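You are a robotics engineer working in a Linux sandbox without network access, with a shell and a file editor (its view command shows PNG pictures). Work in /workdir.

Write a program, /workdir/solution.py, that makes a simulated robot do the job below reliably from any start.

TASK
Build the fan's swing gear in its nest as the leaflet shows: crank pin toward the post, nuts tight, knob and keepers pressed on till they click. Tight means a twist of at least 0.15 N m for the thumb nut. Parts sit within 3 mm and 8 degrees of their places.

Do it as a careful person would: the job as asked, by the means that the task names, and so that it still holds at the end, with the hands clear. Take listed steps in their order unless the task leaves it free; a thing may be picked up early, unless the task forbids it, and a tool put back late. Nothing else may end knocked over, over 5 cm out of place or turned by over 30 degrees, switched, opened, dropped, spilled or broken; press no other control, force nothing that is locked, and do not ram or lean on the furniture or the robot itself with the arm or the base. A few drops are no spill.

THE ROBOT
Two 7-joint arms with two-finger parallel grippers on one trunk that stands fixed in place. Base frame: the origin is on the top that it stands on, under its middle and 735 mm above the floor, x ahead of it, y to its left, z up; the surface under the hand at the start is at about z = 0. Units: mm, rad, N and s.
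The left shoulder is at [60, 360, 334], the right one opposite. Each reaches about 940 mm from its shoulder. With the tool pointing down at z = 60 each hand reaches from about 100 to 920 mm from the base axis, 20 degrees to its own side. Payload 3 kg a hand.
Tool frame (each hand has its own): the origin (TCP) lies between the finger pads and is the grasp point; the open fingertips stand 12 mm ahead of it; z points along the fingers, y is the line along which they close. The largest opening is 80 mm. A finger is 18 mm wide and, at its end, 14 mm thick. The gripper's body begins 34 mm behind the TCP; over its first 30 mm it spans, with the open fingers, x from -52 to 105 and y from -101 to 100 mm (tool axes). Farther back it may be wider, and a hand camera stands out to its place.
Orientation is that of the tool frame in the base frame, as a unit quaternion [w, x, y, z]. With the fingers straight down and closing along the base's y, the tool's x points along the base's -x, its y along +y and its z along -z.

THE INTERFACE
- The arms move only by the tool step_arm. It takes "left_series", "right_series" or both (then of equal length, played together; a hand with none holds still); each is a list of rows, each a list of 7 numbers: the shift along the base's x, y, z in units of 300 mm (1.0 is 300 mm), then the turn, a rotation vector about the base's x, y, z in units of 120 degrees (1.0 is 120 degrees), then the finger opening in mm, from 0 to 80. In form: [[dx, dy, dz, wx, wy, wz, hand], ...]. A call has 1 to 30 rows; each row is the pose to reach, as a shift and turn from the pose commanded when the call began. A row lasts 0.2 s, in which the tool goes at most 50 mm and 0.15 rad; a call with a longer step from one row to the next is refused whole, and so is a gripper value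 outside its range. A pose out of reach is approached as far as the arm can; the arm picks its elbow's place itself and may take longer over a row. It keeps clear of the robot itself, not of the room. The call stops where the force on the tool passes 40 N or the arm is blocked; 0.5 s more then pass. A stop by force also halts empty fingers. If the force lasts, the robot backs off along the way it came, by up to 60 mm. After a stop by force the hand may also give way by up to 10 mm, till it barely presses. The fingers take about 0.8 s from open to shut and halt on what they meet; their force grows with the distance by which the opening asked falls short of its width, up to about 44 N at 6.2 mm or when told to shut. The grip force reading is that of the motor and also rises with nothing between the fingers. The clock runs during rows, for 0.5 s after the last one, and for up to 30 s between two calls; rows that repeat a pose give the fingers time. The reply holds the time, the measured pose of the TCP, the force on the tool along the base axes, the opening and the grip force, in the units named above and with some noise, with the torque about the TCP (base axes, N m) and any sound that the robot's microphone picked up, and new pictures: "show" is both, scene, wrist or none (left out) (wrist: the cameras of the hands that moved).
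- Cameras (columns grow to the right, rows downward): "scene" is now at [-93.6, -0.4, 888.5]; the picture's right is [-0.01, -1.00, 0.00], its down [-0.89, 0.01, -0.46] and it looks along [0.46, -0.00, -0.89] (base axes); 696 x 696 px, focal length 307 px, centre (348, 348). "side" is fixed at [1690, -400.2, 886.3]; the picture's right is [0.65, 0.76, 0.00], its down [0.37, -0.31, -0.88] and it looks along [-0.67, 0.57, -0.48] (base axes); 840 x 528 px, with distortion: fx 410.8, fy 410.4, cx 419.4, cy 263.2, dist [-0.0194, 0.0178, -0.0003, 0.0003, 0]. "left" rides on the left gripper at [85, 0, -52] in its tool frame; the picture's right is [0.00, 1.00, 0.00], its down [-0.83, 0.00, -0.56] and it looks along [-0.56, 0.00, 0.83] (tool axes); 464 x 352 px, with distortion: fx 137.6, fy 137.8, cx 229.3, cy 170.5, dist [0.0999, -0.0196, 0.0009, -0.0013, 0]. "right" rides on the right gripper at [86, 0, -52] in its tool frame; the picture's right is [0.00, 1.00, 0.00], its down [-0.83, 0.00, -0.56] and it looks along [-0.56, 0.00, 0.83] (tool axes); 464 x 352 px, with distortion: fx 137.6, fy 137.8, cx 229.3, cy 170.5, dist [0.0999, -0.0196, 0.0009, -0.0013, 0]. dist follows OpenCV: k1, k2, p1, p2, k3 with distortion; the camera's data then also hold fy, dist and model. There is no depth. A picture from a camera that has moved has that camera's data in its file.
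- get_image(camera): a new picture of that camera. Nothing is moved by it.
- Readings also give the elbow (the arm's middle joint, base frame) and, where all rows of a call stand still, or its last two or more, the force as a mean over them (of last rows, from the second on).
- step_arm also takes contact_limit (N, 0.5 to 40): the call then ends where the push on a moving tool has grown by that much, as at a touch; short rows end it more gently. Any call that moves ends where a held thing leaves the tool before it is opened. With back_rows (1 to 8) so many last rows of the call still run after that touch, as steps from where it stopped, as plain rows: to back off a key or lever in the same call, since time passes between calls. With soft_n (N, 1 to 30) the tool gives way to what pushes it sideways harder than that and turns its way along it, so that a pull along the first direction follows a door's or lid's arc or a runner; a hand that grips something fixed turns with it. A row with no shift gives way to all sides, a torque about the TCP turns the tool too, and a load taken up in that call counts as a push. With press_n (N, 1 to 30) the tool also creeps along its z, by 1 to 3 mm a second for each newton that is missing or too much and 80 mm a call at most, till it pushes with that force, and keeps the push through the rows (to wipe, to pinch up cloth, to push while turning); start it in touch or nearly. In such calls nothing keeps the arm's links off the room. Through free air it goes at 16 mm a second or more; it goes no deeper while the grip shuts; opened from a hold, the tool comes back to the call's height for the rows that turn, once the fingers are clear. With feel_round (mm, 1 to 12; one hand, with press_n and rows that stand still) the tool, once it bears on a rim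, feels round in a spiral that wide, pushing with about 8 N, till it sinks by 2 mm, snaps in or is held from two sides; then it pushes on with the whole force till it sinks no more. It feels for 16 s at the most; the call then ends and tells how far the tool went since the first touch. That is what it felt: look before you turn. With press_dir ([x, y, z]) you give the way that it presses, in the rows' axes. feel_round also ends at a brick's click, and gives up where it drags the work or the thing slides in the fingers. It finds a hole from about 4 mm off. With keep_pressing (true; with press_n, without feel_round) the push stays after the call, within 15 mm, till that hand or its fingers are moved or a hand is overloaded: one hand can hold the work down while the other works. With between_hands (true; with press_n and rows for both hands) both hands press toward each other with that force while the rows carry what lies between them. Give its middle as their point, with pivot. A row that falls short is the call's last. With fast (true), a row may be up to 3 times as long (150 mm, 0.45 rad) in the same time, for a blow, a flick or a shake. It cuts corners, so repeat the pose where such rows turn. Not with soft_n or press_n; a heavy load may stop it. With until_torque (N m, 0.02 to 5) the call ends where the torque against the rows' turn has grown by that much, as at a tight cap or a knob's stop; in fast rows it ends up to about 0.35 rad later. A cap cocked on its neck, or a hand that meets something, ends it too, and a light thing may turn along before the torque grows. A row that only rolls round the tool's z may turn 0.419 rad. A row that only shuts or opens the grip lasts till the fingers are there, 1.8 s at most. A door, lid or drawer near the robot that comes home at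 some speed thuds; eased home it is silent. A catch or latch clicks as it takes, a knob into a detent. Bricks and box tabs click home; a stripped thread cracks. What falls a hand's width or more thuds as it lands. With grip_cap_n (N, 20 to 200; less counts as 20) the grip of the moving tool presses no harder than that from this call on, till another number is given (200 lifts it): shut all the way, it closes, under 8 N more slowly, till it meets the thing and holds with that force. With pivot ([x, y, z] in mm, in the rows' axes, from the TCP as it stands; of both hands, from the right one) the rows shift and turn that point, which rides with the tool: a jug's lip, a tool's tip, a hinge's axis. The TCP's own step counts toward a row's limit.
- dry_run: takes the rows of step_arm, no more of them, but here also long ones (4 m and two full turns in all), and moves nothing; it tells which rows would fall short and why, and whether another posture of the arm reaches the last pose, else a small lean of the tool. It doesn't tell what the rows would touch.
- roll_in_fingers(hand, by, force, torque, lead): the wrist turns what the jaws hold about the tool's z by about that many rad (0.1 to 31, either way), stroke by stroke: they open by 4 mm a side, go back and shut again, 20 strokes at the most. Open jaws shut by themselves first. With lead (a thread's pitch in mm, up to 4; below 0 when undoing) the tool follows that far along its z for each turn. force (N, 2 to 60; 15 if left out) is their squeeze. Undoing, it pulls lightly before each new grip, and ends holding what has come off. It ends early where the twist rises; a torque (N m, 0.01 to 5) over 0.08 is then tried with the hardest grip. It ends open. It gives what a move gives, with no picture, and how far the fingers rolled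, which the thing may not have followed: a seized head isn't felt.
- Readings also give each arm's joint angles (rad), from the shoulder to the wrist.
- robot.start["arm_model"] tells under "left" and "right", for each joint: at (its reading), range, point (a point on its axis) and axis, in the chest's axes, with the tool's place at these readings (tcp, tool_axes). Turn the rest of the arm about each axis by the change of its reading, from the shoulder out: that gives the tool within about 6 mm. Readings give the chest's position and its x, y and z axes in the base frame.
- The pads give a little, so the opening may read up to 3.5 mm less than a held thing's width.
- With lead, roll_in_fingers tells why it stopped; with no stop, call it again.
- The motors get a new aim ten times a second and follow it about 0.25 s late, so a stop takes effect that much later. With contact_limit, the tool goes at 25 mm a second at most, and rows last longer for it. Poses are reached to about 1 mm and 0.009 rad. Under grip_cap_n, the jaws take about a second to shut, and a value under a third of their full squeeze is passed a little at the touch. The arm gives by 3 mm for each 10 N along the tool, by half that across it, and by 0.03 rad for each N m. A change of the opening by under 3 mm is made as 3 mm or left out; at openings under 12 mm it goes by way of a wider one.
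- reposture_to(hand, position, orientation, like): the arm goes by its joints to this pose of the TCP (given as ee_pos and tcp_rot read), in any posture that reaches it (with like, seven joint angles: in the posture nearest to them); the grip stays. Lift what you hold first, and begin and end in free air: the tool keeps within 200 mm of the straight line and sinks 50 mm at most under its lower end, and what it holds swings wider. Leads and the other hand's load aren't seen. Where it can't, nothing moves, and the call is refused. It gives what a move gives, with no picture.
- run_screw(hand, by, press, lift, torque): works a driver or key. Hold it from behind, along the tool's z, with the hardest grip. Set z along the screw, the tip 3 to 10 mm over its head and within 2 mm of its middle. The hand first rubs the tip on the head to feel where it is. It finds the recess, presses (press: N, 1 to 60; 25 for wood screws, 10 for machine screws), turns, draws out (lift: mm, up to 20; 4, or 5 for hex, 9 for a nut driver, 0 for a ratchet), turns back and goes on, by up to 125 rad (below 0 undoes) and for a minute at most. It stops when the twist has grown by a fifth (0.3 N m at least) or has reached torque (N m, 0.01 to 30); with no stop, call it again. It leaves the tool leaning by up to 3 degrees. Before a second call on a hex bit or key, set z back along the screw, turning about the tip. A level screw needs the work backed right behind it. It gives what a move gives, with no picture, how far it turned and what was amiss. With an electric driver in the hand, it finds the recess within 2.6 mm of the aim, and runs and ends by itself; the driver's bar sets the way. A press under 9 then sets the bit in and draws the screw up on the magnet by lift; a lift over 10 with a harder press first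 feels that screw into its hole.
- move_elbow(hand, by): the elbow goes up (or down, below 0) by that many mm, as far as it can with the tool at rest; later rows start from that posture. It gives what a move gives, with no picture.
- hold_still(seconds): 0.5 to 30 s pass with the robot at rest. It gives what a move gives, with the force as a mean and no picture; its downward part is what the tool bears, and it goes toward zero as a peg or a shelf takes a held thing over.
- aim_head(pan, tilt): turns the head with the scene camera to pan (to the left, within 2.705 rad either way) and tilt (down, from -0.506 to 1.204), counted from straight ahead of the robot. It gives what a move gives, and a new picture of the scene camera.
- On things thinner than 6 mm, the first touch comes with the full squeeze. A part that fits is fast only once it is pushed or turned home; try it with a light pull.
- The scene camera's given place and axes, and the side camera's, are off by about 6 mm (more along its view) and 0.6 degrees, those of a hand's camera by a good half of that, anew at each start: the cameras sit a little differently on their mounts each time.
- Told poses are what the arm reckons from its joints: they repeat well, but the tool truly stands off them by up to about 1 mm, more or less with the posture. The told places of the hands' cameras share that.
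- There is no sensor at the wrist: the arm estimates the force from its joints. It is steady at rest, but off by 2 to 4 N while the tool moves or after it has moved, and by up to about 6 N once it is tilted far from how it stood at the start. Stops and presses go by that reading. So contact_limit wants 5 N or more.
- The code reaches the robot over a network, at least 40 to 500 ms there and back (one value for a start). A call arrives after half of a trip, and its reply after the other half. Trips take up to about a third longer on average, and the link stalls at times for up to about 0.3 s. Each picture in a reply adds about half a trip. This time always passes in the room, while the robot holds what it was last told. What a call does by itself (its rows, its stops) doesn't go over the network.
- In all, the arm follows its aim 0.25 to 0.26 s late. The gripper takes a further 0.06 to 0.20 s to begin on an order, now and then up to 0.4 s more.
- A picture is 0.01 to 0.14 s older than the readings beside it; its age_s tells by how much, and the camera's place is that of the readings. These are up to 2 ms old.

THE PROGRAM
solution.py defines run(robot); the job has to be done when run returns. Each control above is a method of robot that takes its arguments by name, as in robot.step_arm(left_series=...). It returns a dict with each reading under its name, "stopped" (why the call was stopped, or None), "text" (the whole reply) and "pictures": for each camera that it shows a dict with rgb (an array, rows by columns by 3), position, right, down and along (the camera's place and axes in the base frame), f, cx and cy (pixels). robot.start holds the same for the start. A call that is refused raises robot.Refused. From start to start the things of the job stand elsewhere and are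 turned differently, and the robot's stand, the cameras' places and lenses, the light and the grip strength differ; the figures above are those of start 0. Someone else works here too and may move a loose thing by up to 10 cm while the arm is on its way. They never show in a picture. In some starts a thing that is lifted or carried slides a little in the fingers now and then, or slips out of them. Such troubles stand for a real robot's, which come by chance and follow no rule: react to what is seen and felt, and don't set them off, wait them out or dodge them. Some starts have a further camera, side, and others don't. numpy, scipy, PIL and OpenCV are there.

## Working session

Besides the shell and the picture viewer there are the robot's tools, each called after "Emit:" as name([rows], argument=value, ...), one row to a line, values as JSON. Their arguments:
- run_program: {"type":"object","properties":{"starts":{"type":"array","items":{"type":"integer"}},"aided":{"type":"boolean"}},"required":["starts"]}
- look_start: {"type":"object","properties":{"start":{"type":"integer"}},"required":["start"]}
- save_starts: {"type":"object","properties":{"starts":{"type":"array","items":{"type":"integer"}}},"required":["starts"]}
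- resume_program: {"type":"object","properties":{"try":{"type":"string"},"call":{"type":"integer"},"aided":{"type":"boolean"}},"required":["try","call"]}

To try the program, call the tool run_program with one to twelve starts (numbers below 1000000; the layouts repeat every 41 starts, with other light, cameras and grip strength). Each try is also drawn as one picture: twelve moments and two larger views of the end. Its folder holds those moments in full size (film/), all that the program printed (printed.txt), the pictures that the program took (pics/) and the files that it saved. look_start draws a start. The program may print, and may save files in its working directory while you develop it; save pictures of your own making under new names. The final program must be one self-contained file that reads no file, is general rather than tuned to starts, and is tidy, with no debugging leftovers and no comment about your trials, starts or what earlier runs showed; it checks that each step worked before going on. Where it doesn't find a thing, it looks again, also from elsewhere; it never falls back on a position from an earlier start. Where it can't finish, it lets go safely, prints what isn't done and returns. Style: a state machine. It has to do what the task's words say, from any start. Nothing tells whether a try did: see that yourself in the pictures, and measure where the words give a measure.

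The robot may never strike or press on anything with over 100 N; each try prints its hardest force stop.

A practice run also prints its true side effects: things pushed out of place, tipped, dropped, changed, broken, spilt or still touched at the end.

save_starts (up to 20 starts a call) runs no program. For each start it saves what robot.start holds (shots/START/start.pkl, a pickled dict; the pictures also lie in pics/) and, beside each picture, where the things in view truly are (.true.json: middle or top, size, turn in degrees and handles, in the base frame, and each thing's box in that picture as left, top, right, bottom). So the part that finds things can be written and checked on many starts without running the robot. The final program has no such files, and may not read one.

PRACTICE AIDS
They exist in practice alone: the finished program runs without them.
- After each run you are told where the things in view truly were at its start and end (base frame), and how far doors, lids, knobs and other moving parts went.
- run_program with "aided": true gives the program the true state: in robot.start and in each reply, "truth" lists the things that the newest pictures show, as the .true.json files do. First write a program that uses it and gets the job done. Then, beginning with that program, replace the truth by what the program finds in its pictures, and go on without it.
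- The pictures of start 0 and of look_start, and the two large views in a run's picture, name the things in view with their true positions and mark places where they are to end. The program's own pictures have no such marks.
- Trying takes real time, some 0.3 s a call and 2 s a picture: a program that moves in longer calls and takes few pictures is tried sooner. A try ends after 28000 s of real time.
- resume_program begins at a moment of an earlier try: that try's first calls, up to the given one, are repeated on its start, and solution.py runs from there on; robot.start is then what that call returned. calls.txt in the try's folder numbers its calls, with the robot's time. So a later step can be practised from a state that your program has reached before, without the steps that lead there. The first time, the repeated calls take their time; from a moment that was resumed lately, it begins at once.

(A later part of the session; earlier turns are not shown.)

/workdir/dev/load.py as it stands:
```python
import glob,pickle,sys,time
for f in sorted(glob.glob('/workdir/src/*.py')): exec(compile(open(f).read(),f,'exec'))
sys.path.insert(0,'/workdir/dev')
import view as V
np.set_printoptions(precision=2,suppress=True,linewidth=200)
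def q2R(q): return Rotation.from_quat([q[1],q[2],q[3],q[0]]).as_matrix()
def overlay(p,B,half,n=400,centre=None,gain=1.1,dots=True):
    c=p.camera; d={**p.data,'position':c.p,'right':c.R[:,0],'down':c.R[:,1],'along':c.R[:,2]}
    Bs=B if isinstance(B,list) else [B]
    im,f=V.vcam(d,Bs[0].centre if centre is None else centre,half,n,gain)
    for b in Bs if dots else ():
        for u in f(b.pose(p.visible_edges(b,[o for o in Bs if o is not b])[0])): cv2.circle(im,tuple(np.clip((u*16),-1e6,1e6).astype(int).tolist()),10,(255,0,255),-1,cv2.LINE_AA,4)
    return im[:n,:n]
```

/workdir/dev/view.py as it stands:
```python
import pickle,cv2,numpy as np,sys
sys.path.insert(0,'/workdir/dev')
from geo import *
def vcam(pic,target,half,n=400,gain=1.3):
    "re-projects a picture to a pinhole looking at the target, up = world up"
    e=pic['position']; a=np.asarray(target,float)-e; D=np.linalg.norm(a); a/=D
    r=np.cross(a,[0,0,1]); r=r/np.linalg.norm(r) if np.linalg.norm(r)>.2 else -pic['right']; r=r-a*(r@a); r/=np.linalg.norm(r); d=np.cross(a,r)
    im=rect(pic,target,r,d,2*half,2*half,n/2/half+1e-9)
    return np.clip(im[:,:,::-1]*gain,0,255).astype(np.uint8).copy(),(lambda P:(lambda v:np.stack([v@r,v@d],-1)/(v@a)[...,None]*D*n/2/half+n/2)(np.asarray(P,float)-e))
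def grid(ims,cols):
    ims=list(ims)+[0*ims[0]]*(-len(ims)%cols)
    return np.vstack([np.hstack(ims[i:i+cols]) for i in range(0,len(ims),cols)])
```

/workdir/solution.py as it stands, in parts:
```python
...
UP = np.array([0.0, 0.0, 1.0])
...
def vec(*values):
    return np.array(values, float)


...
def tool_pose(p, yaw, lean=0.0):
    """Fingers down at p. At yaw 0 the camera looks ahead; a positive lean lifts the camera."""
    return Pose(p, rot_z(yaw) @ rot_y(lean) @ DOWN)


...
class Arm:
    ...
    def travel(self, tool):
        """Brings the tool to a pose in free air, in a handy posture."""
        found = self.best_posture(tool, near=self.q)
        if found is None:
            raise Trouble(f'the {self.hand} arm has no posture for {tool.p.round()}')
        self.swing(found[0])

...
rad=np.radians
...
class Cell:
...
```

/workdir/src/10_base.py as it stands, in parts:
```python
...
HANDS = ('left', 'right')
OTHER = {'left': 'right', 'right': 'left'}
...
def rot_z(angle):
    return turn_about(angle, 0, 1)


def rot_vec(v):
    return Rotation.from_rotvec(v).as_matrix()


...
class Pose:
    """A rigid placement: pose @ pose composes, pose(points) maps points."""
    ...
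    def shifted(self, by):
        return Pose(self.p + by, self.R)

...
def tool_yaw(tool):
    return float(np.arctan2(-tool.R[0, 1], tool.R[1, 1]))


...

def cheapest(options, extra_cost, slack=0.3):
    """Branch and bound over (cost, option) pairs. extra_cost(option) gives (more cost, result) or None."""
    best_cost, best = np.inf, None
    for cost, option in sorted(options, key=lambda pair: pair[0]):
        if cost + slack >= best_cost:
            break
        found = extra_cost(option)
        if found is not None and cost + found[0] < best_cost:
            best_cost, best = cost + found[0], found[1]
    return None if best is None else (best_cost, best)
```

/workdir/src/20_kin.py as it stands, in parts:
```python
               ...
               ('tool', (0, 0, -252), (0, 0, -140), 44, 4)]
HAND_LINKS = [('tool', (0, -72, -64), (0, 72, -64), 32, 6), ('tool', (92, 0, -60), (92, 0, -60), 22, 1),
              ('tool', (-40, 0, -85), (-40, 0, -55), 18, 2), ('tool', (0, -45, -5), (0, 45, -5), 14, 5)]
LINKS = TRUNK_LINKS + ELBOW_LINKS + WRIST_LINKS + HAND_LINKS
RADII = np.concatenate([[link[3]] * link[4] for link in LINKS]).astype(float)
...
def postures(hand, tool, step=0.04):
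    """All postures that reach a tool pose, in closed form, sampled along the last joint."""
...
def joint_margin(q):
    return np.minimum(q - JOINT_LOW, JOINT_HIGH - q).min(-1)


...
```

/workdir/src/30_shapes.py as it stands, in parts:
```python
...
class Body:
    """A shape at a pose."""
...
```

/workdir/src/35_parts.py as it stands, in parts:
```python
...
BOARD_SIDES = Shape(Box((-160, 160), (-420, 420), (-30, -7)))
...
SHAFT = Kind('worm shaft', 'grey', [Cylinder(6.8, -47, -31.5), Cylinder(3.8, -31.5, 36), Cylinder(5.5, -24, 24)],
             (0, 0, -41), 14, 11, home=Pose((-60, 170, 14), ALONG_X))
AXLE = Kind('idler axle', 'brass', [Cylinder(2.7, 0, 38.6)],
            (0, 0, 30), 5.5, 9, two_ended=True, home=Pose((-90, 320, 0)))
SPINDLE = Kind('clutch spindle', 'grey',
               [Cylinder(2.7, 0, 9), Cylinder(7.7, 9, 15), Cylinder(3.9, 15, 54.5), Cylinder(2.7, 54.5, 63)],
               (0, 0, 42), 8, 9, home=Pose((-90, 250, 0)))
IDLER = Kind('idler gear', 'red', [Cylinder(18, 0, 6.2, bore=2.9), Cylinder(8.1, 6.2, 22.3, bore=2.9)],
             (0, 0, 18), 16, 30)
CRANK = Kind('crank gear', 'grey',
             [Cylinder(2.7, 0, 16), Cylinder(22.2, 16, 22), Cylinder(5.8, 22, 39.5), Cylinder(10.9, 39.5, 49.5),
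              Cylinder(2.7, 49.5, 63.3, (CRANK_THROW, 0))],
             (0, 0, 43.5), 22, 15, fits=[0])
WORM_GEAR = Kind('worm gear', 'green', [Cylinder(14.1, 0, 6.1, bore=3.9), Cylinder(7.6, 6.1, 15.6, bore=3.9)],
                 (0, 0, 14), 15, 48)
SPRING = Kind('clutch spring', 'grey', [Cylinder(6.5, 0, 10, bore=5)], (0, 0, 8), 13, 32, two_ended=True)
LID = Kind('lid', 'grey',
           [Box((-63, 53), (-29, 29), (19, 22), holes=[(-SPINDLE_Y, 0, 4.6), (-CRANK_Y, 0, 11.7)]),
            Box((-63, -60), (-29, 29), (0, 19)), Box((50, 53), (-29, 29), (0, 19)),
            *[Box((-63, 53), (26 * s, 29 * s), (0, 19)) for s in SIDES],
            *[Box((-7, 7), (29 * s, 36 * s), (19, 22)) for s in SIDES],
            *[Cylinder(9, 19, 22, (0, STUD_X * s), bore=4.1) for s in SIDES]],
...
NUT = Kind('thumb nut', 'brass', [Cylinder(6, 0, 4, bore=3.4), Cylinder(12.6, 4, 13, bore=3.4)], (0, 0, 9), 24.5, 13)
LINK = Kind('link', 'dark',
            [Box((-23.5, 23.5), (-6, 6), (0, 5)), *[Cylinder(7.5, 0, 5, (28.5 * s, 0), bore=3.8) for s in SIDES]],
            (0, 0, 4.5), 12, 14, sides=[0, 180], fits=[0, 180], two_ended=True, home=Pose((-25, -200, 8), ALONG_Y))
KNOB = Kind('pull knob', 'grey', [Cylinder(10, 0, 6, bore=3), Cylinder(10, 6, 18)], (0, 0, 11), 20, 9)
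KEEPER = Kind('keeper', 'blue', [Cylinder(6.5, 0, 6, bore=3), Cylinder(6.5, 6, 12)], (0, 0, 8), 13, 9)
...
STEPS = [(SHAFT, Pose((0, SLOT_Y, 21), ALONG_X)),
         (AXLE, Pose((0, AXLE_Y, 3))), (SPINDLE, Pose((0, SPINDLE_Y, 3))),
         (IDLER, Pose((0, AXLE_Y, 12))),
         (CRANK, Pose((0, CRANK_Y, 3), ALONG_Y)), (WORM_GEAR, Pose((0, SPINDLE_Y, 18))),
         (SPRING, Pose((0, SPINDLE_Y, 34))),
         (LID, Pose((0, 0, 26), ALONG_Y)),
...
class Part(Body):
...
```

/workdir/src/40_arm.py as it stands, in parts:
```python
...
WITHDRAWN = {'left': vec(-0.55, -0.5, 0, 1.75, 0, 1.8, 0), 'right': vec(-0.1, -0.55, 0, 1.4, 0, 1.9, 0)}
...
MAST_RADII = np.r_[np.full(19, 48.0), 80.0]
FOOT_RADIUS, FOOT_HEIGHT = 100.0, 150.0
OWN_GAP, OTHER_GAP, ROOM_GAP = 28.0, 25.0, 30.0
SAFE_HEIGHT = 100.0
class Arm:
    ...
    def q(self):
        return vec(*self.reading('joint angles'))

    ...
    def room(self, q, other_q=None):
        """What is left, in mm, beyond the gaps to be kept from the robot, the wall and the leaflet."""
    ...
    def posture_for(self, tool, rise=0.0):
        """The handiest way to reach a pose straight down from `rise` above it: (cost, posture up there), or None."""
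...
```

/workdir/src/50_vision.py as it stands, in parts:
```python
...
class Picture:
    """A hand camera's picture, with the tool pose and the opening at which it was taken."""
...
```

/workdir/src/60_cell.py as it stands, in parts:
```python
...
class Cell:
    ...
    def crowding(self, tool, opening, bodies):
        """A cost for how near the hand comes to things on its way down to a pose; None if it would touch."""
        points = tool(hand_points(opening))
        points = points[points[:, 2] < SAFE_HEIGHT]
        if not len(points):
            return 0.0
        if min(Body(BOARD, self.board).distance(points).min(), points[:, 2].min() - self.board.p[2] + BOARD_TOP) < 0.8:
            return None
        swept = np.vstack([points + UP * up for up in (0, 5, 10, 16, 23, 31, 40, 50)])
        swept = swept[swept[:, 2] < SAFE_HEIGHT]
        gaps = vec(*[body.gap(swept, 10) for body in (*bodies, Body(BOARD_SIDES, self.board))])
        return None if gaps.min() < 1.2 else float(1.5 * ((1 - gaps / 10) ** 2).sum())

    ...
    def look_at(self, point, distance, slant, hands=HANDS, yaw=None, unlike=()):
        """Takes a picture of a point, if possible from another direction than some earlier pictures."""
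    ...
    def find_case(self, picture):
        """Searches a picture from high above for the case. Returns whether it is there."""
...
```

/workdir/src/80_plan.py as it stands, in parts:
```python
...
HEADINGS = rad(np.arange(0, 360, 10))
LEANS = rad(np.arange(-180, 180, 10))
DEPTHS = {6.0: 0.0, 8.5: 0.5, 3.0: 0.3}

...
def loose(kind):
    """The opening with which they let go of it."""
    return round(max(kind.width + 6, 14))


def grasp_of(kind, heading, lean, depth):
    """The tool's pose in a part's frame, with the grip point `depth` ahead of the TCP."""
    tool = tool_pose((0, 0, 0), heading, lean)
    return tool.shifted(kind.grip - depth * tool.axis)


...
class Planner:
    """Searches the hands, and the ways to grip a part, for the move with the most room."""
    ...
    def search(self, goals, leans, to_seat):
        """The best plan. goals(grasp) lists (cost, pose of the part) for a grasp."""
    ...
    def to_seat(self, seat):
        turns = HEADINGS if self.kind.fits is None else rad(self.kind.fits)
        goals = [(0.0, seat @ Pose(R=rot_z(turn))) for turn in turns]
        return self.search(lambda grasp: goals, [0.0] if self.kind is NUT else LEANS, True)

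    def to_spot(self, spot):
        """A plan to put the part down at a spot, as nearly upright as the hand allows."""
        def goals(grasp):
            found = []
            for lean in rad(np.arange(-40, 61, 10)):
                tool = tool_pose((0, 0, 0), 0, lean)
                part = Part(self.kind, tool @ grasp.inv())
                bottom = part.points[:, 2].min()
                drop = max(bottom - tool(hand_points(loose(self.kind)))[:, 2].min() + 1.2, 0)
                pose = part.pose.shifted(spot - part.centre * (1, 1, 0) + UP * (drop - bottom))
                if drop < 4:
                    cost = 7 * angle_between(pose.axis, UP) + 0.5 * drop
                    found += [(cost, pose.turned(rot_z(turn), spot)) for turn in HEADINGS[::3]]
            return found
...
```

```bash
cd /workdir; cat > dev/harness.py <<'E'


import pickle,time,re
np.set_printoptions(precision=2,suppress=True,linewidth=200)
LOG=[]
_photo=Cell.photo
def photo(s,hand):
    r=s.robot.get_image(camera=hand); d=r['pictures'][hand]
    p=Picture(d,s.lenses[hand],s.arms[hand].width); p.n=len(LOG); p.truth=r.get('truth')
    LOG.append(dict(hand=hand,data=d,opening=p.opening,truth=p.truth,tag=getattr(s,'tag',''),t=s.reply['time_s'])); return p
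Cell.photo=photo
def dump(c): pickle.dump(dict(log=LOG,lenses={h:(l.on_tool.p,l.on_tool.R,l.error,l.board_colour) for h,l in c.lenses.items()},board=(c.board.p,c.board.R)),open('log.pkl','wb'))
def calibrate(c):
    c.tag='over'; p=c.look_at(c.board((0,0,10)),300,0,['left']); print('case',c.find_case(p),c.board.p,np.degrees(c.board.yaw))
    c.tag='cal'; P=[]
    for hand,s in(('left',-1),('right',1)):
        for yaw,slant in((-30,15),(45,45),(100,0),(165,30)):
            P.append(c.look_at(c.board((0,-10,25)),150,rad(slant),[hand],rad(s*yaw)))
    t=time.process_time(); print('support',c.calibrate(P),c.board.p,np.degrees(c.board.yaw),[(l.error[:3],np.degrees(l.error[3:])) for l in c.lenses.values()],time.process_time()-t,c.reply['time_s'])
E
cat src/*.py dev/harness.py > solution.py; cat >> solution.py <<'E'
def run(robot):
    c=Cell(robot); calibrate(c); dump(c)
    L=c.arms['left']; out=[]; ax=vec(60,-360,0)
    for phi in (5,50):
        u=vec(np.cos(rad(phi)),np.sin(rad(phi)),0)
        for psi in (0,-30,-60,-90,-120,-150,180,30):
            T=tool_pose(ax+u*(265 if phi<20 else 290)+UP*150,rad(phi+psi))
            f=L.posture_for(T)
            if f is None: print('none',phi,psi); continue
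            try: c.travel('left',f[1])
            except Trouble as e: print(phi,psi,e); continue
            for lean in (-40,-30,-15,0,20,35,50,60):
                for z in ((17,) if lean not in(0,50) else (17,70,140)):
                    G=[tool_pose(ax+u*r+UP*z,rad(phi+psi),rad(lean)) for r in [270]+list(range(245,60,-7))]
                    rows=[L.rows(g,1e3,0,30)[-1] for g in G]
                    t=robot.dry_run(left_series=rows)['text']
                    m=re.search(r'\(row (\d+): (.*?); short by ([\d.]+) mm and ([\d.]+)',t)
                    out.append((phi,psi,lean,z,L.q,t))
                    print(phi,psi,lean,z,(int(m[1]),round(np.hypot(*(G[int(m[1])-1].p-ax)[:2])+float(m[3])),m[2][-12:],m[3],m[4]) if m else t)
    pickle.dump(out,open('dry.pkl','wb'))
E
```

```text
(no output)
```

Emit:
run_program(starts=[1])

```text
start 1: the program ran to its end; ended at 170 s after 256 calls; force stops 0; side effects: none; picture: runs/008_start1/film.png
truly, at the start (base frame, mm): worm shaft middle [294.0, 120.0, 26.0], turned -90.0 degrees; clutch spindle middle [270.0, 200.0, 44.0], turned -90.0 degrees; idler gear middle [405.0, 319.0, 23.0], turned 19.0 degrees; crank gear middle [361.0, 212.0, 44.0], turned -36.0 degrees; worm gear middle [499.0, 28.0, 20.0], turned -34.0 degrees; gear case lid middle [430.0, -275.0, 23.0], turned -90.0 degrees; swing link middle [335.0, -250.0, 23.0], turned -90.0 degrees; thumb nut middle [238.0, -245.0, 19.0], turned -55.0 degrees; pull knob middle [189.0, -345.0, 9.0], turned 80.0 degrees; link keeper middle [363.0, -436.0, 18.0], turned 50.0 degrees; link keeper middle [416.0, -363.0, 18.0], turned 66.0 degrees; swing gear leaflet middle [632.0, -50.0, 133.0], turned -90.0 degrees; gear case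 middle [360.0, -68.0, 45.0], turned -90.0 degrees; swing gear board middle [360.0, -50.0, 14.0], turned -90.0 degrees
truly, at the end (base frame, mm): worm shaft middle [294.0, 120.0, 26.0], turned -90.0 degrees; clutch spindle middle [270.0, 200.0, 44.0], turned -90.0 degrees; idler gear middle [405.0, 319.0, 23.0], turned 19.0 degrees; crank gear middle [361.0, 212.0, 44.0], turned -36.0 degrees; worm gear middle [499.0, 28.0, 20.0], turned -34.0 degrees; clutch spring middle [101.0, -177.0, 5.0], turned -139.0 degrees; gear case lid middle [430.0, -275.0, 23.0], turned -90.0 degrees; swing link middle [335.0, -250.0, 23.0], turned -90.0 degrees; thumb nut middle [238.0, -245.0, 19.0], turned -55.0 degrees; thumb nut middle [201.0, -479.0, 9.0], turned -6.0 degrees; pull knob middle [189.0, -345.0, 9.0], turned 80.0 degrees; gear case middle [360.0, -68.0, 45.0], turned -90.0 degrees; swing gear board middle [360.0, -50.0, 14.0], turned -90.0 degrees; swing gear leaflet middle [632.0, -50.0, 133.0], turned -90.0 degrees
7 (14, 169, "robot's body", '8.0', '0.0')
50 -120 -15 17 (12, 181, "robot's body", '6.0', '0.0')
50 -120 0 17 (10, 193, "robot's body", '4.0', '0.0')
50 -120 0 70 (10, 193, "robot's body", '4.0', '0.0')
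50 -120 0 140 (14, 166, 'he other arm', '5.0', '0.0')
50 -120 20 17 (8, 213, "robot's body", '10.0', '0.0')
50 -120 35 17 (6, 227, "robot's body", '10.0', '0.0')
50 -120 50 17 (4, 235, "robot's body", '4.0', '0.0')
50 -120 50 70 (4, 235, 'he other arm', '4.0', '0.0')
50 -120 50 140 (9, 203, "robot's body", '7.0', '0.0')
50 -120 60 17 (4, 237, "robot's body", '6.0', '0.0')
50 -150 -40 17 (20, 123, "robot's body", '4.0', '0.0')
50 -150 -30 17 (19, 133, "robot's body", '7.0', '0.0')
50 -150 -15 17 (17, 147, "robot's body", '7.0', '0.0')
50 -150 0 17 (15, 158, "robot's body", '4.0', '0.0')
50 -150 0 70 (15, 158, 'he other arm', '4.0', '0.0')
50 -150 0 140 (13, 174, 'he other arm', '6.0', '0.0')
50 -150 20 17 (11, 191, "robot's body", '9.0', '0.0')
50 -150 35 17 (6, 225, "robot's body", '8.0', '0.0')
50 -150 50 17 (2, 271, "robot's body", '26.0', '0.017')
50 -150 50 70 (2, 270, 'he other arm', '25.0', '0.0')
50 -150 50 140 (1, 274, 'he other arm', '4.0', '0.14')
50 -150 60 17 (1, 289, "robot's body", '19.0', '0.157')
50 180 -40 17 (21, 116, "robot's body", '4.0', '0.0')
50 180 -30 17 (20, 128, "robot's body", '9.0', '0.0')
50 180 -15 17 (17, 144, "robot's body", '4.0', '0.0')
50 180 0 17 (15, 158, "robot's body", '4.0', '0.0')
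50 180 0 70 (15, 158, 'he other arm', '4.0', '0.0')
50 180 0 140 (14, 165, 'he other arm', '4.0', '0.0')
50 180 20 17 (9, 200, "robot's body", '4.0', '0.0')
50 180 35 17 (2, 251, "robot's body", '6.0', '0.0')
50 180 50 17 (1, 289, "robot's body", '19.0', '0.122')
50 180 50 70 (1, 308, 'he other arm', '38.0', '0.401')
50 180 50 140 (1, 280, 'he other arm', '10.0', '0.401')
50 180 60 17 (1, 304, 'he other arm', '34.0', '0.262')
50 30 -40 17 (4, 238, "robot's body", '7.0', '0.0')
50 30 -30 17 (6, 222, "robot's body", '5.0', '0.0')
50 30 -15 17 (9, 203, "robot's body", '7.0', '0.0')
50 30 0 17 (10, 195, "robot's body", '6.0', '0.0')
50 30 0 70 (10, 195, "robot's body", '6.0', '0.0')
50 30 0 140 (14, 166, 'he other arm', '5.0', '0.0')
50 30 20 17 (13, 175, "robot's body", '7.0', '0.0')
50 30 35 17 (16, 154, "robot's body", '7.0', '0.0')
50 30 50 17 (19, 132, "robot's body", '6.0', '0.0')
50 30 50 70 (18, 137, "robot's body", '4.0', '0.0')
50 30 50 140 (18, 137, "robot's body", '4.0', '0.0')
50 30 60 17 (21, 119, "robot's body", '7.0', '0.017')
```

```bash
cd /workdir; head -4 runs/008_start1/printed.txt; python3 - <<'E'
import re
rows={}
for l in open('/workdir/runs/008_start1/printed.txt'):
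    m=re.match(r'(-?\d+) (-?\d+) (-?\d+) (\d+) \((\d+), (\d+), .(.*?)., ',l)
    if m: rows.setdefault((m[1],m[2]),[]).append(f"{m[3]}/{m[4]}:{m[6]}{'' if 'body' in m[7] else 'a' if 'arm' in m[7] else '?'}")
    else: print(l.strip()[:150])
for k,v in rows.items(): print(k,' '.join(v))
E
```

```text
case True [358.13 -50.42  12.  ] -0.6389324169149551
support 0.796164333820343 [360.03 -49.95  11.95] 0.06395262183161604 [(array([ 0.33, -0.87, -0.36]), array([0.23, 0.22, 0.11])), (array([-0.9 ,  1.65, -8.37]), array([0.02, 0.26, 0.03]))] 2.111312541 59.2
5 0 -40 17 (1, 278, "robot's body", '8.0', '0.035')
5 0 -30 17 (5, 231, "robot's body", '7.0', '0.0')
case True [358.13 -50.42  12.  ] -0.6389324169149551
support 0.796164333820343 [360.03 -49.95  11.95] 0.06395262183161604 [(array([ 0.33, -0.87, -0.36]), array([0.23, 0.22, 0.11])), (array([-0.9 ,  1.65,
('5', '0') -40/17:278 -30/17:231 -15/17:226 0/17:212 0/70:212a 0/140:174a 20/17:182 35/17:153 50/17:293? 50/70:278? 50/140:112 60/17:308?
('5', '-30') -40/17:238 -30/17:213 -15/17:207 0/17:195 0/70:195 0/140:168a 20/17:174 35/17:320? 50/17:344? 50/70:314? 50/140:276? 60/17:352?
('5', '-60') -40/17:228 -30/17:221 -15/17:203 0/17:188 0/70:189 0/140:174a 20/17:296? 35/17:340? 50/17:358? 50/70:323? 50/140:277? 60/17:365?
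('5', '-90') -40/17:202 -30/17:203 -15/17:206 0/17:207 0/70:214a 0/140:174a 20/17:296? 35/17:339? 50/17:358? 50/70:323? 50/140:278? 60/17:365?
('5', '-120') -40/17:164 -30/17:170 -15/17:181 0/17:193 0/70:196 0/140:174a 20/17:215 35/17:319? 50/17:342? 50/70:313? 50/140:276? 60/17:352?
('5', '-150') -40/17:121 -30/17:130 -15/17:143 0/17:154 0/70:154 0/140:175a 20/17:196a 35/17:279 50/17:314a 50/70:291a 50/140:276a 60/17:327a
('5', '180') -40/17:273? -30/17:126 -15/17:142 0/17:158 0/70:161 0/140:175a 20/17:201 35/17:258 50/17:300 50/70:277a 50/140:273a 60/17:310
('5', '30') -40/17:309a -30/17:289 -15/17:235a 0/17:190 0/70:195a 0/140:217a 20/17:171 35/17:151 50/17:130 50/70:137 50/140:137 60/17:114
('50', '0') -40/17:323 -30/17:299 -15/17:231 0/17:214 0/70:214 0/140:203a 20/17:184 35/17:156 50/17:129 50/70:112 50/140:112 60/17:110
('50', '-30') -40/17:286 -30/17:213 -15/17:203 0/17:195 0/70:195 0/140:174a 20/17:175 35/17:153 50/17:132 50/70:137 50/140:137 60/17:116
('50', '-60') -40/17:279 -30/17:223 -15/17:206 0/17:193 0/70:193 0/140:167a 20/17:177 35/17:165 50/17:154 50/70:159 50/140:159 60/17:146
('50', '-90') -40/17:204 -30/17:205 -15/17:206 0/17:209 0/70:208 0/140:174a 20/17:206 35/17:204 50/17:202 50/70:202 50/140:189 60/17:200
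('50', '-120') -40/17:162 -30/17:169 -15/17:181 0/17:193 0/70:193 0/140:166a 20/17:213 35/17:227 50/17:235 50/70:235a 50/140:203 60/17:237
('50', '-150') -40/17:123 -30/17:133 -15/17:147 0/17:158 0/70:158a 0/140:174a 20/17:191 35/17:225 50/17:271 50/70:270a 50/140:274a 60/17:289
('50', '180') -40/17:116 -30/17:128 -15/17:144 0/17:158 0/70:158a 0/140:165a 20/17:200 35/17:251 50/17:289 50/70:308a 50/140:280a 60/17:304a
('50', '30') -40/17:238 -30/17:222 -15/17:203 0/17:195 0/70:195 0/140:166a 20/17:175 35/17:154 50/17:132 50/70:137 50/140:137 60/17:119
```

```bash
cd /workdir; cat > /tmp/a.py <<'E'
exec(open('dev/load.py').read())
import re
from scipy.optimize import least_squares
D=[]
for l in open('/workdir/runs/008_start1/printed.txt'):
    m=re.match(r'(-?\d+) (-?\d+) (-?\d+) (\d+) \((\d+), (\d+), .(.*?)., ',l)
    if m and int(m[5])>2 and int(m[4])<100: D.append([int(m[i]) for i in(1,2,3,4,6)])
D=np.array(D)
rs=np.arange(280,60,-.5)
def bound(d,C,Rr,R=100,H=150):
    phi,psi,lean,z,_=d; T=tool_pose((0,0,z),rad(psi),rad(lean)); P=T(C)
    h=np.hypot(P[:,0]+rs[:,None],P[:,1])-R
    g=(np.hypot(np.maximum(h,0),np.maximum(P[:,2]-H,0))-Rr).min(1)
    i=np.argmax(g<0); return rs[i]+.5*g[i]/(g[i]-g[i-1]) if i else 60
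def model(x):
    C=np.vstack([np.linspace((0,-x[0],x[1]),(0,x[0],x[1]),6),[(x[3],0,x[4])],[(x[6],0,x[7]),(x[6],0,x[8])],np.linspace((0,-45,0),(0,45,0),5),np.linspace((0,0,-252),(0,0,-140),4)])
    return C,np.r_[[x[2]]*6,x[5],x[9],x[9],[x[10]]*5,[44]*4]
x0=vec(72,-64,32,92,-60,22,-40,-85,-55,18,14,150)
f=lambda x:np.array([bound(d,*model(x),100,x[11])-d[4] for d in D])
print(f(x0).round().astype(int))
r=least_squares(lambda x:np.r_[f(x),(x-x0)*.1],x0,loss='soft_l1',f_scale=2,diff_step=1e-2); print(r.x); e=f(r.x)
for d,v in zip(D,e):
    if abs(v)>3.5: print(d,round(v))
print(np.median(abs(e)),len(D))
E
python3 /tmp/a.py
```

```text
[  1   0   2   2   6  10  -7  -5  -6  -2  -2   1 -13 -11  -2   1   0  -5  -3  -3  -3 -10 -11  -8  -5  -4  -7 -11   9   0  -4  -2  -2 -13  -1   0   0  -3  -9 -34   3  -2   4   5   3  -7  16  -5   0
   0   4   7   6   2   6  -5  -2  -2  -2   0   3   1  -7  14 -13  -5  -4  -4  -6  -8  -3  -8   5  -7  -5  -3  -5  -4  -4  -5  -7  -7  -8  -9  -7  -5  -4  -4  -9 -14 -16 -16 -15   7  -3  -8  -6  -6
  -8  -4  -2  -3  -2   0   0  -8  -7 -14  -2  -2  -2   0   2   1  -7  11]
[ 72.97 -61.52  36.67  77.74 -69.32  33.5  -12.11 -85.   -58.71  46.66   1.51 165.25]
[  5   0 -30  17 231] 4
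[  5   0  35  17 153] 4
[  5 -30 -40  17 238] 4
[  5 -60 -40  17 228] -8
[  5 -60 -30  17 221] -6
[  5 -60   0  17 188] 7
[  5 -60   0  70 189] 6
[  5 -90   0  70 214] -4
[   5 -120  -40   17  164] -4
[   5 -120   20   17  215] -6
[   5 -150    0   17  154] 4
[   5 -150    0   70  154] 4
[   5 -150   20   17  196] -7
[  5  30 -15  17 235] -29
[  5  30   0  17 190] 5
[  5  30  50  70 137] -7
[ 50   0 -15  17 231] -4
[ 50   0  50  70 112] 17
[ 50 -30  50  70 137] -7
[ 50 -60 -30  17 223] -8
[ 50 -60  50  70 159] -7
[  50 -120   20   17  213] -4
[  50 -120   35   17  227] -10
[  50 -120   50   17  235] -12
[  50 -120   50   70  235] -12
[  50 -120   60   17  237] -11
[ 50  30 -40  17 238] 4
[ 50  30 -30  17 222] -9
[ 50  30  50  70 137] -7
1.6487731112178352 116
```

```bash
cd /workdir; python3 - <<'E'
s=open('src/20_kin.py').read()
old=s[s.index('HAND_LINKS = ['):s.index('LINKS = TRUNK')]
s=s.replace(old,'''HAND_LINKS = [('tool', (0, -73, -62), (0, 73, -62), 36, 6), ('tool', (78, 0, -69), (78, 0, -69), 33, 1),
              ('tool', (-12, 0, -85), (-12, 0, -59), 46, 2), ('tool', (0, -28, 8), (0, 28, 8), 12, 4)]
''')
open('src/20_kin.py','w').write(s)
s=open('src/40_arm.py').read()
s=s.replace('100.0, 150.0','100.0, 165.0').replace('OWN_GAP, OTHER_GAP, ROOM_GAP = 28.0, 25.0, 30.0','OWN_GAP, OTHER_GAP, ROOM_GAP = 24.0, 22.0, 24.0')
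open('src/40_arm.py','w').write(s)
s=open('src/60_cell.py').read()
s=s.replace('''        gaps = vec(*[body.gap(swept, 10) for body in (*bodies, Body(BOARD_SIDES, self.board))])''','''        gaps = vec(*[body.gap(swept if isinstance(body, Part) else points, 10)
                     for body in (*bodies, Body(BOARD_SIDES, self.board))])''')
open('src/60_cell.py','w').write(s)
s=open('src/10_base.py').read()
old=s[s.index('def cheapest('):]
s=s.replace(old,'''def cheapest(options, extra_cost, slack=0.3, patience=120):
    """Branch and bound over (cost, option) pairs. extra_cost(option) gives (more cost, result) or None."""
    best_cost, best, left = np.inf, None, np.inf
    for cost, option in sorted(options, key=lambda pair: pair[0]):
        left -= 1
        if cost + slack >= best_cost or left < 0:
            break
        found = extra_cost(option)
        if found is not None and cost + found[0] < best_cost:
            best_cost, best, left = cost + found[0], found[1], patience
    return None if best is None else (best_cost, best)
''')
open('src/10_base.py','w').write(s)
s=open('src/80_plan.py').read()
s=s.replace("LEANS = rad(np.arange(-180, 180, 10))","LEANS = rad(np.arange(-180, 180, 7.5))")
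s=s.replace("DEPTHS = {6.0: 0.0, 8.5: 0.5, 3.0: 0.3}","# How far ahead of the TCP the grip point lies, how far the grip is moved up the part, and what that costs.\nDEPTHS = {(6.0, 0.0): 0.0, (3.0, 0.0): 0.3, (8.5, 0.0): 0.6, (7.0, 4.0): 1.2}")
s=s.replace('''    """The tool's pose in a part's frame, with the grip point `depth` ahead of the TCP."""
    tool = tool_pose((0, 0, 0), heading, lean)
    return tool.shifted(kind.grip - depth * tool.axis)''','''    """The tool's pose in a part's frame."""
    tool = tool_pose((0, 0, 0), heading, lean)
    return tool.shifted(kind.grip - depth[0] * tool.axis + depth[1] * np.sign(np.cos(lean)) * UP)''')
s=s.replace("rad(np.arange(-40, 61, 10))","rad(np.arange(-37.5, 61, 7.5))")
open('src/80_plan.py','w').write(s)
s=open('src/35_parts.py').read()
s=s.replace("(0, 0, 11), 20, 9)","(0, 0, 13), 20, 9)")
open('src/35_parts.py','w').write(s)
E
cat > /tmp/plan.py <<'E'
exec(open('dev/load.py').read())
S=pickle.load(open('shots/1/start.pkl','rb'))
class R: start=S
c=Cell(R); c.board=c.case.pose=Pose((360,-50,12))
def P(k,x,y,z,yaw=0): return Part(k,Pose((x,y,z),rot_z(rad(yaw))))
parts=[Part(k,c.board@k.home) for k in (SHAFT,AXLE,SPINDLE)]+[P(IDLER,405,319,12),P(CRANK,361,212,12,-36),P(WORM_GEAR,499,28,12),P(SPRING,101,-177,0),P(LID,430,-280,12,-90),P(NUT,238,-245,12),Part(NUT,Pose((201,-479,9.5),rot_vec(vec(rad(33),0,0)))@Pose((0,0,-6.5))),Part(LINK,c.board@LINK.home),P(KNOB,189,-345,0),P(KEEPER,363,-436,12),P(KEEPER,416,-363,12)]
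c.loose=list(parts)
def d(t): return f'{t.p} yaw {np.degrees(tool_yaw(t)):.0f} lean {np.degrees(np.arcsin(t.R[2,0])):.0f}'
for p,(k,seat) in zip(parts,STEPS):
    t=time.time(); pl=Planner(c,p,[]); f=pl.to_seat(c.board@seat)
    if not f: print('no direct',time.time()-t); f=pl.to_spot(c.board((-90,-110,0)))
    print(k.name,'%.1fs'%(time.time()-t),f and ('%.2f'%f[0],f[1].hand,d(p.pose@f[1].grasp),d(f[1].goal@f[1].grasp),f[1].goal.axis))
    if f: print('     ',f[1].pick_posture,f[1].place_posture)
    c.loose.remove(p); p.pose=c.board@seat; c.fitted.append(p)
E
python3 /tmp/plan.py
```

```text
worm shaft 2.5s ('3.91', 'right', '[259.   118.52  34.37] yaw 0 lean -0', '[319.    1.4  41.5] yaw -0 lean -0', array([1., 0., 0.]))
      [ 1.37  0.26 -0.17  2.43  0.35  0.3   0.88] [ 1.01  0.13 -0.06  2.59  0.02  0.43  0.94]
idler axle 1.1s ('0.68', 'right', '[270. 270.  48.] yaw 40 lean 0', '[360. -44.  51.] yaw 40 lean 0', array([0., 0., 1.]))
      [ 1.19  0.59  0.07  1.76 -0.05  0.8   0.58] [ 0.81  0.05 -0.    2.62  0.    0.48  0.11]
clutch spindle 0.7s ('0.44', 'right', '[270. 200.  60.] yaw 40 lean 0', '[360. -18.  63.] yaw 50 lean 0', array([0., 0., 1.]))
      [ 1.22  0.4  -0.    2.04  0.    0.71  0.51] [ 0.9   0.06 -0.05  2.55  0.01  0.53 -0.03]
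idler gear 3.9s ('2.15', 'left', '[405. 319.  36.] yaw -50 lean 0', '[360. -44.  48.] yaw -40 lean 0', array([0., 0., 1.]))
      [-0.71 -0.19  0.92  2.88  0.39  0.41 -1.03] [ 0.87  0.23  0.06  2.39 -0.03  0.52  0.25]
crank gear 1.0s ('0.64', 'right', '[361.  212.   61.5] yaw 114 lean 0', '[360.  -74.   64.5] yaw 60 lean 0', array([0., 0., 1.]))
      [ 1.13  0.52 -0.04  1.84  0.03  0.79 -0.92] [ 0.77 -0.04 -0.01  2.68 -0.    0.5  -0.29]
worm gear 6.4s ('4.04', 'left', '[497.91  28.19  34.43] yaw -10 lean -7', '[360.   -16.89  52.43] yaw -90 lean -7', array([ 0., -0.,  1.]))
      [ 0.62  0.31  0.03  2.31 -0.17  0.41  0.62] [ 0.98  0.17 -0.07  2.52  0.27  0.35 -0.91]
clutch spring 2.6s ('1.93', 'left', '[ 101. -177.   14.] yaw -80 lean 0', '[360. -18.  60.] yaw -80 lean 0', array([0., 0., 1.]))
      [ 0.89  0.4   0.58  2.25 -0.4   0.59  0.37] [ 0.96  0.21 -0.06  2.46  0.03  0.47 -0.51]
lid 0.4s ('1.26', 'left', '[ 430. -257.   31.] yaw -90 lean 0', '[360. -27.  57.] yaw -90 lean 0', array([0., 0., 1.]))
      [ 1.01  0.78  0.02  1.47 -0.02  0.89 -0.53] [ 0.96  0.21 -0.05  2.44  0.02  0.49 -0.68]
thumb nut 1.3s ('1.05', 'left', '[ 238. -245.   27.] yaw -90 lean 0', '[401. -50.  75.] yaw -0 lean 0', array([0., 0., 1.]))
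      [ 1.29  0.54 -0.    1.91  0.    0.7  -0.29] [ 0.81  0.32  0.06  2.28 -0.04  0.54  0.9 ]
no direct 0.3096942901611328
thumb nut 5.9s None
link 0.7s ('1.56', 'left', '[ 335.  -250.    30.5] yaw -90 lean 0', '[ 360.  -109.5   74.8] yaw -90 lean 0', array([0., 0., 1.]))
      [ 1.18  0.64 -0.04  1.73  0.03  0.77 -0.44] [ 1.07  0.38 -0.07  2.2   0.05  0.57 -0.6 ]
pull knob 2.9s ('5.50', 'left', '[ 192.5  -345.     23.06] yaw 180 lean -30', '[356.97 -16.25  92.56] yaw -30 lean -30', array([-0., -0.,  1.]))
      [ 1.17  0.88  0.15  1.3   0.42  1.17 -2.07] [ 1.63  0.3  -0.5   2.68  0.65 -0.28 -0.02]
keeper 3.5s ('2.29', 'right', '[ 362.5  -436.6    25.95] yaw 50 lean -7', '[360.   -81.78  83.25] yaw 90 lean -7', array([-0.,  0.,  1.]))
      [-0.15  0.2  -0.3   2.51 -2.71 -0.45  1.44] [ 0.84  0.05 -0.07  2.74  0.36  0.28 -1.14]
keeper 2.2s ('1.43', 'right', '[ 416. -363.   26.] yaw 40 lean 0', '[ 360.  -138.    83.3] yaw 90 lean 0', array([0., 0., 1.]))
      [-0.51 -0.08  0.53  2.86  0.11  0.35 -0.79] [ 0.61 -0.03  0.03  2.81  0.    0.36 -0.94]
```

```bash
cd /workdir; cat > /tmp/a.py <<'E'
exec(open('/tmp/plan.py').read().split('for p,(k,seat)')[0])
p=parts[9]
for hand in HANDS:
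    a=c.arms[hand]; print(hand)
    for lean in range(-40,61,10):
        row=''
        for yaw in range(-180,180,15):
            T=tool_pose((201,-479,19),rad(yaw),rad(lean)); q=postures(hand,T,.08); q=q[(joint_margin(q)>.04)&(q[:,3]>.65)]
            if not len(q): row+='   . '; continue
            r=a.room(q,WITHDRAWN[OTHER[hand]]); ok=np.abs(q[:,2])<1.7
            row+='%4.0f'%r.max()+('*' if a.posture_for(T,90) else '+' if a.posture_for(T) else ' ')
        print('%4d'%lean,row)
print('    ',''.join('%4d '%y for y in range(-180,180,15)))
E
python3 /tmp/a.py
```

```text
left
 -40    .    .    .    .  -27  -34  -32  -32  -58  -91  -82    .    .    .    .    .    .    .    .    .    .    .    .    . 
 -30    .    .    .    .  -27  -31  -34  -40  -48  -66    .    .    .    .    .    .    .    .    .    .    .    .    .    . 
 -20    .    .    .    .    .    .  -56  -56    .    .    .    .    .    .    .    .    .    .    .    .    .    .    .    . 
 -10    .    .    .    .    .    .    .    .    .    .    .    .    .    .    .    .    .    .    .    .    .    .    .    . 
   0    .    .    .    .    .    .    .    .    .    .    .    .    .    .    .    .    .    .    .    .    .    .    .    . 
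  10    .    .    .    .    .    .    .    .    .    .    .    .    .    .    .    .    .    .    .    .    .    .    .    . 
  20    .    .    .    .    .    .    .    .    .    .    .    .    .    .    .    .    .    .  -54  -63    .    .    .    . 
  30    .    .    .    .    .    .    .    .    .    .    .    .    .    .    .    .  -40  -31  -32  -38  -48  -66    .    . 
  40    .    .    .    .    .    .    .    .    .    .    .    .    .    .    .    .  -27  -34  -32  -32  -58  -91  -82    . 
  50    .    .    .    .    .    .    .    .    .    .    .    .    .    .    .   -8  -26  -36  -36  -38  -61 -106  -90    . 
  60    .    .    .    .    .    .    .    .    .    .    .    .    .    .    .  -15  -25  -36  -45  -39  -60 -104  -90    . 
right
 -40   22*  22+   8+ -12  -27  -34  -32  -32    .    .    .  -46  -25  -34  -42  -85   -7  -23  -29  -23   -7   18*  22*  22*
 -30   36+  21+   1+ -16  -27  -31  -25  -20    .    .    .    .  -23  -28  -31  -54  -62    8+   7+  11+  24+  36+  36+  36+
 -20   33+  13+  -5  -19  -27  -26  -17  -14    .    .    .    .   -8  -21  -27  -25  -29   -5  -12  -16  -16   -7    7+  44+
 -10   23+   4* -12  -22  -25  -20   -8  -10  -28  -33  -33  -22   -3  -13  -23  -25  -19   -6   11*  26+  29*  37+  37+  37+
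   0   12+  -5  -18  -24  -23  -14    1+  -5  -19  -26  -24  -14    2+  -5  -18  -24  -23  -14    1+  19+  27+  27+  27+  28+
  10    2+ -13  -23  -25  -19   -6   11*   3+  -8  -13  -12   -4    8+   4* -12  -22  -25  -20   -8    8+  14+   4+  12+  15+
  20   -8  -21  -27  -25  -29  -35  -23   13+   6+   2+   3+   8+  17+  13+  -5  -19  -27  -26  -17   -3    .    .    .    . 
  30  -17  -28  -31  -62  -67    8+   7+  11+  21+  19+  19+  22+  28+  21+   1+ -16  -27  -31  -25  -20    .    .    .    . 
  40  -25  -34  -43  -86   -7  -23  -29  -23   -7   18*  22*  22*  22*  22+   8+ -12  -27  -34  -32  -32    .    .    .  -46 
  50  -32  -36  -34  -21  -34  -53  -60  -53  -34   -4    5*   5*   5*   5*   5*  -8  -26  -36  -36  -38  -63 -108  -92  -48 
  60  -36  -36  -35  -21  -56  -78  -85  -78  -56  -21  -15  -15  -15  -15  -15  -15  -25  -36  -36  -45  -62 -106  -92  -47 
     -180 -165 -150 -135 -120 -105  -90  -75  -60  -45  -30  -15    0   15   30   45   60   75   90  105  120  135  150  165 
```

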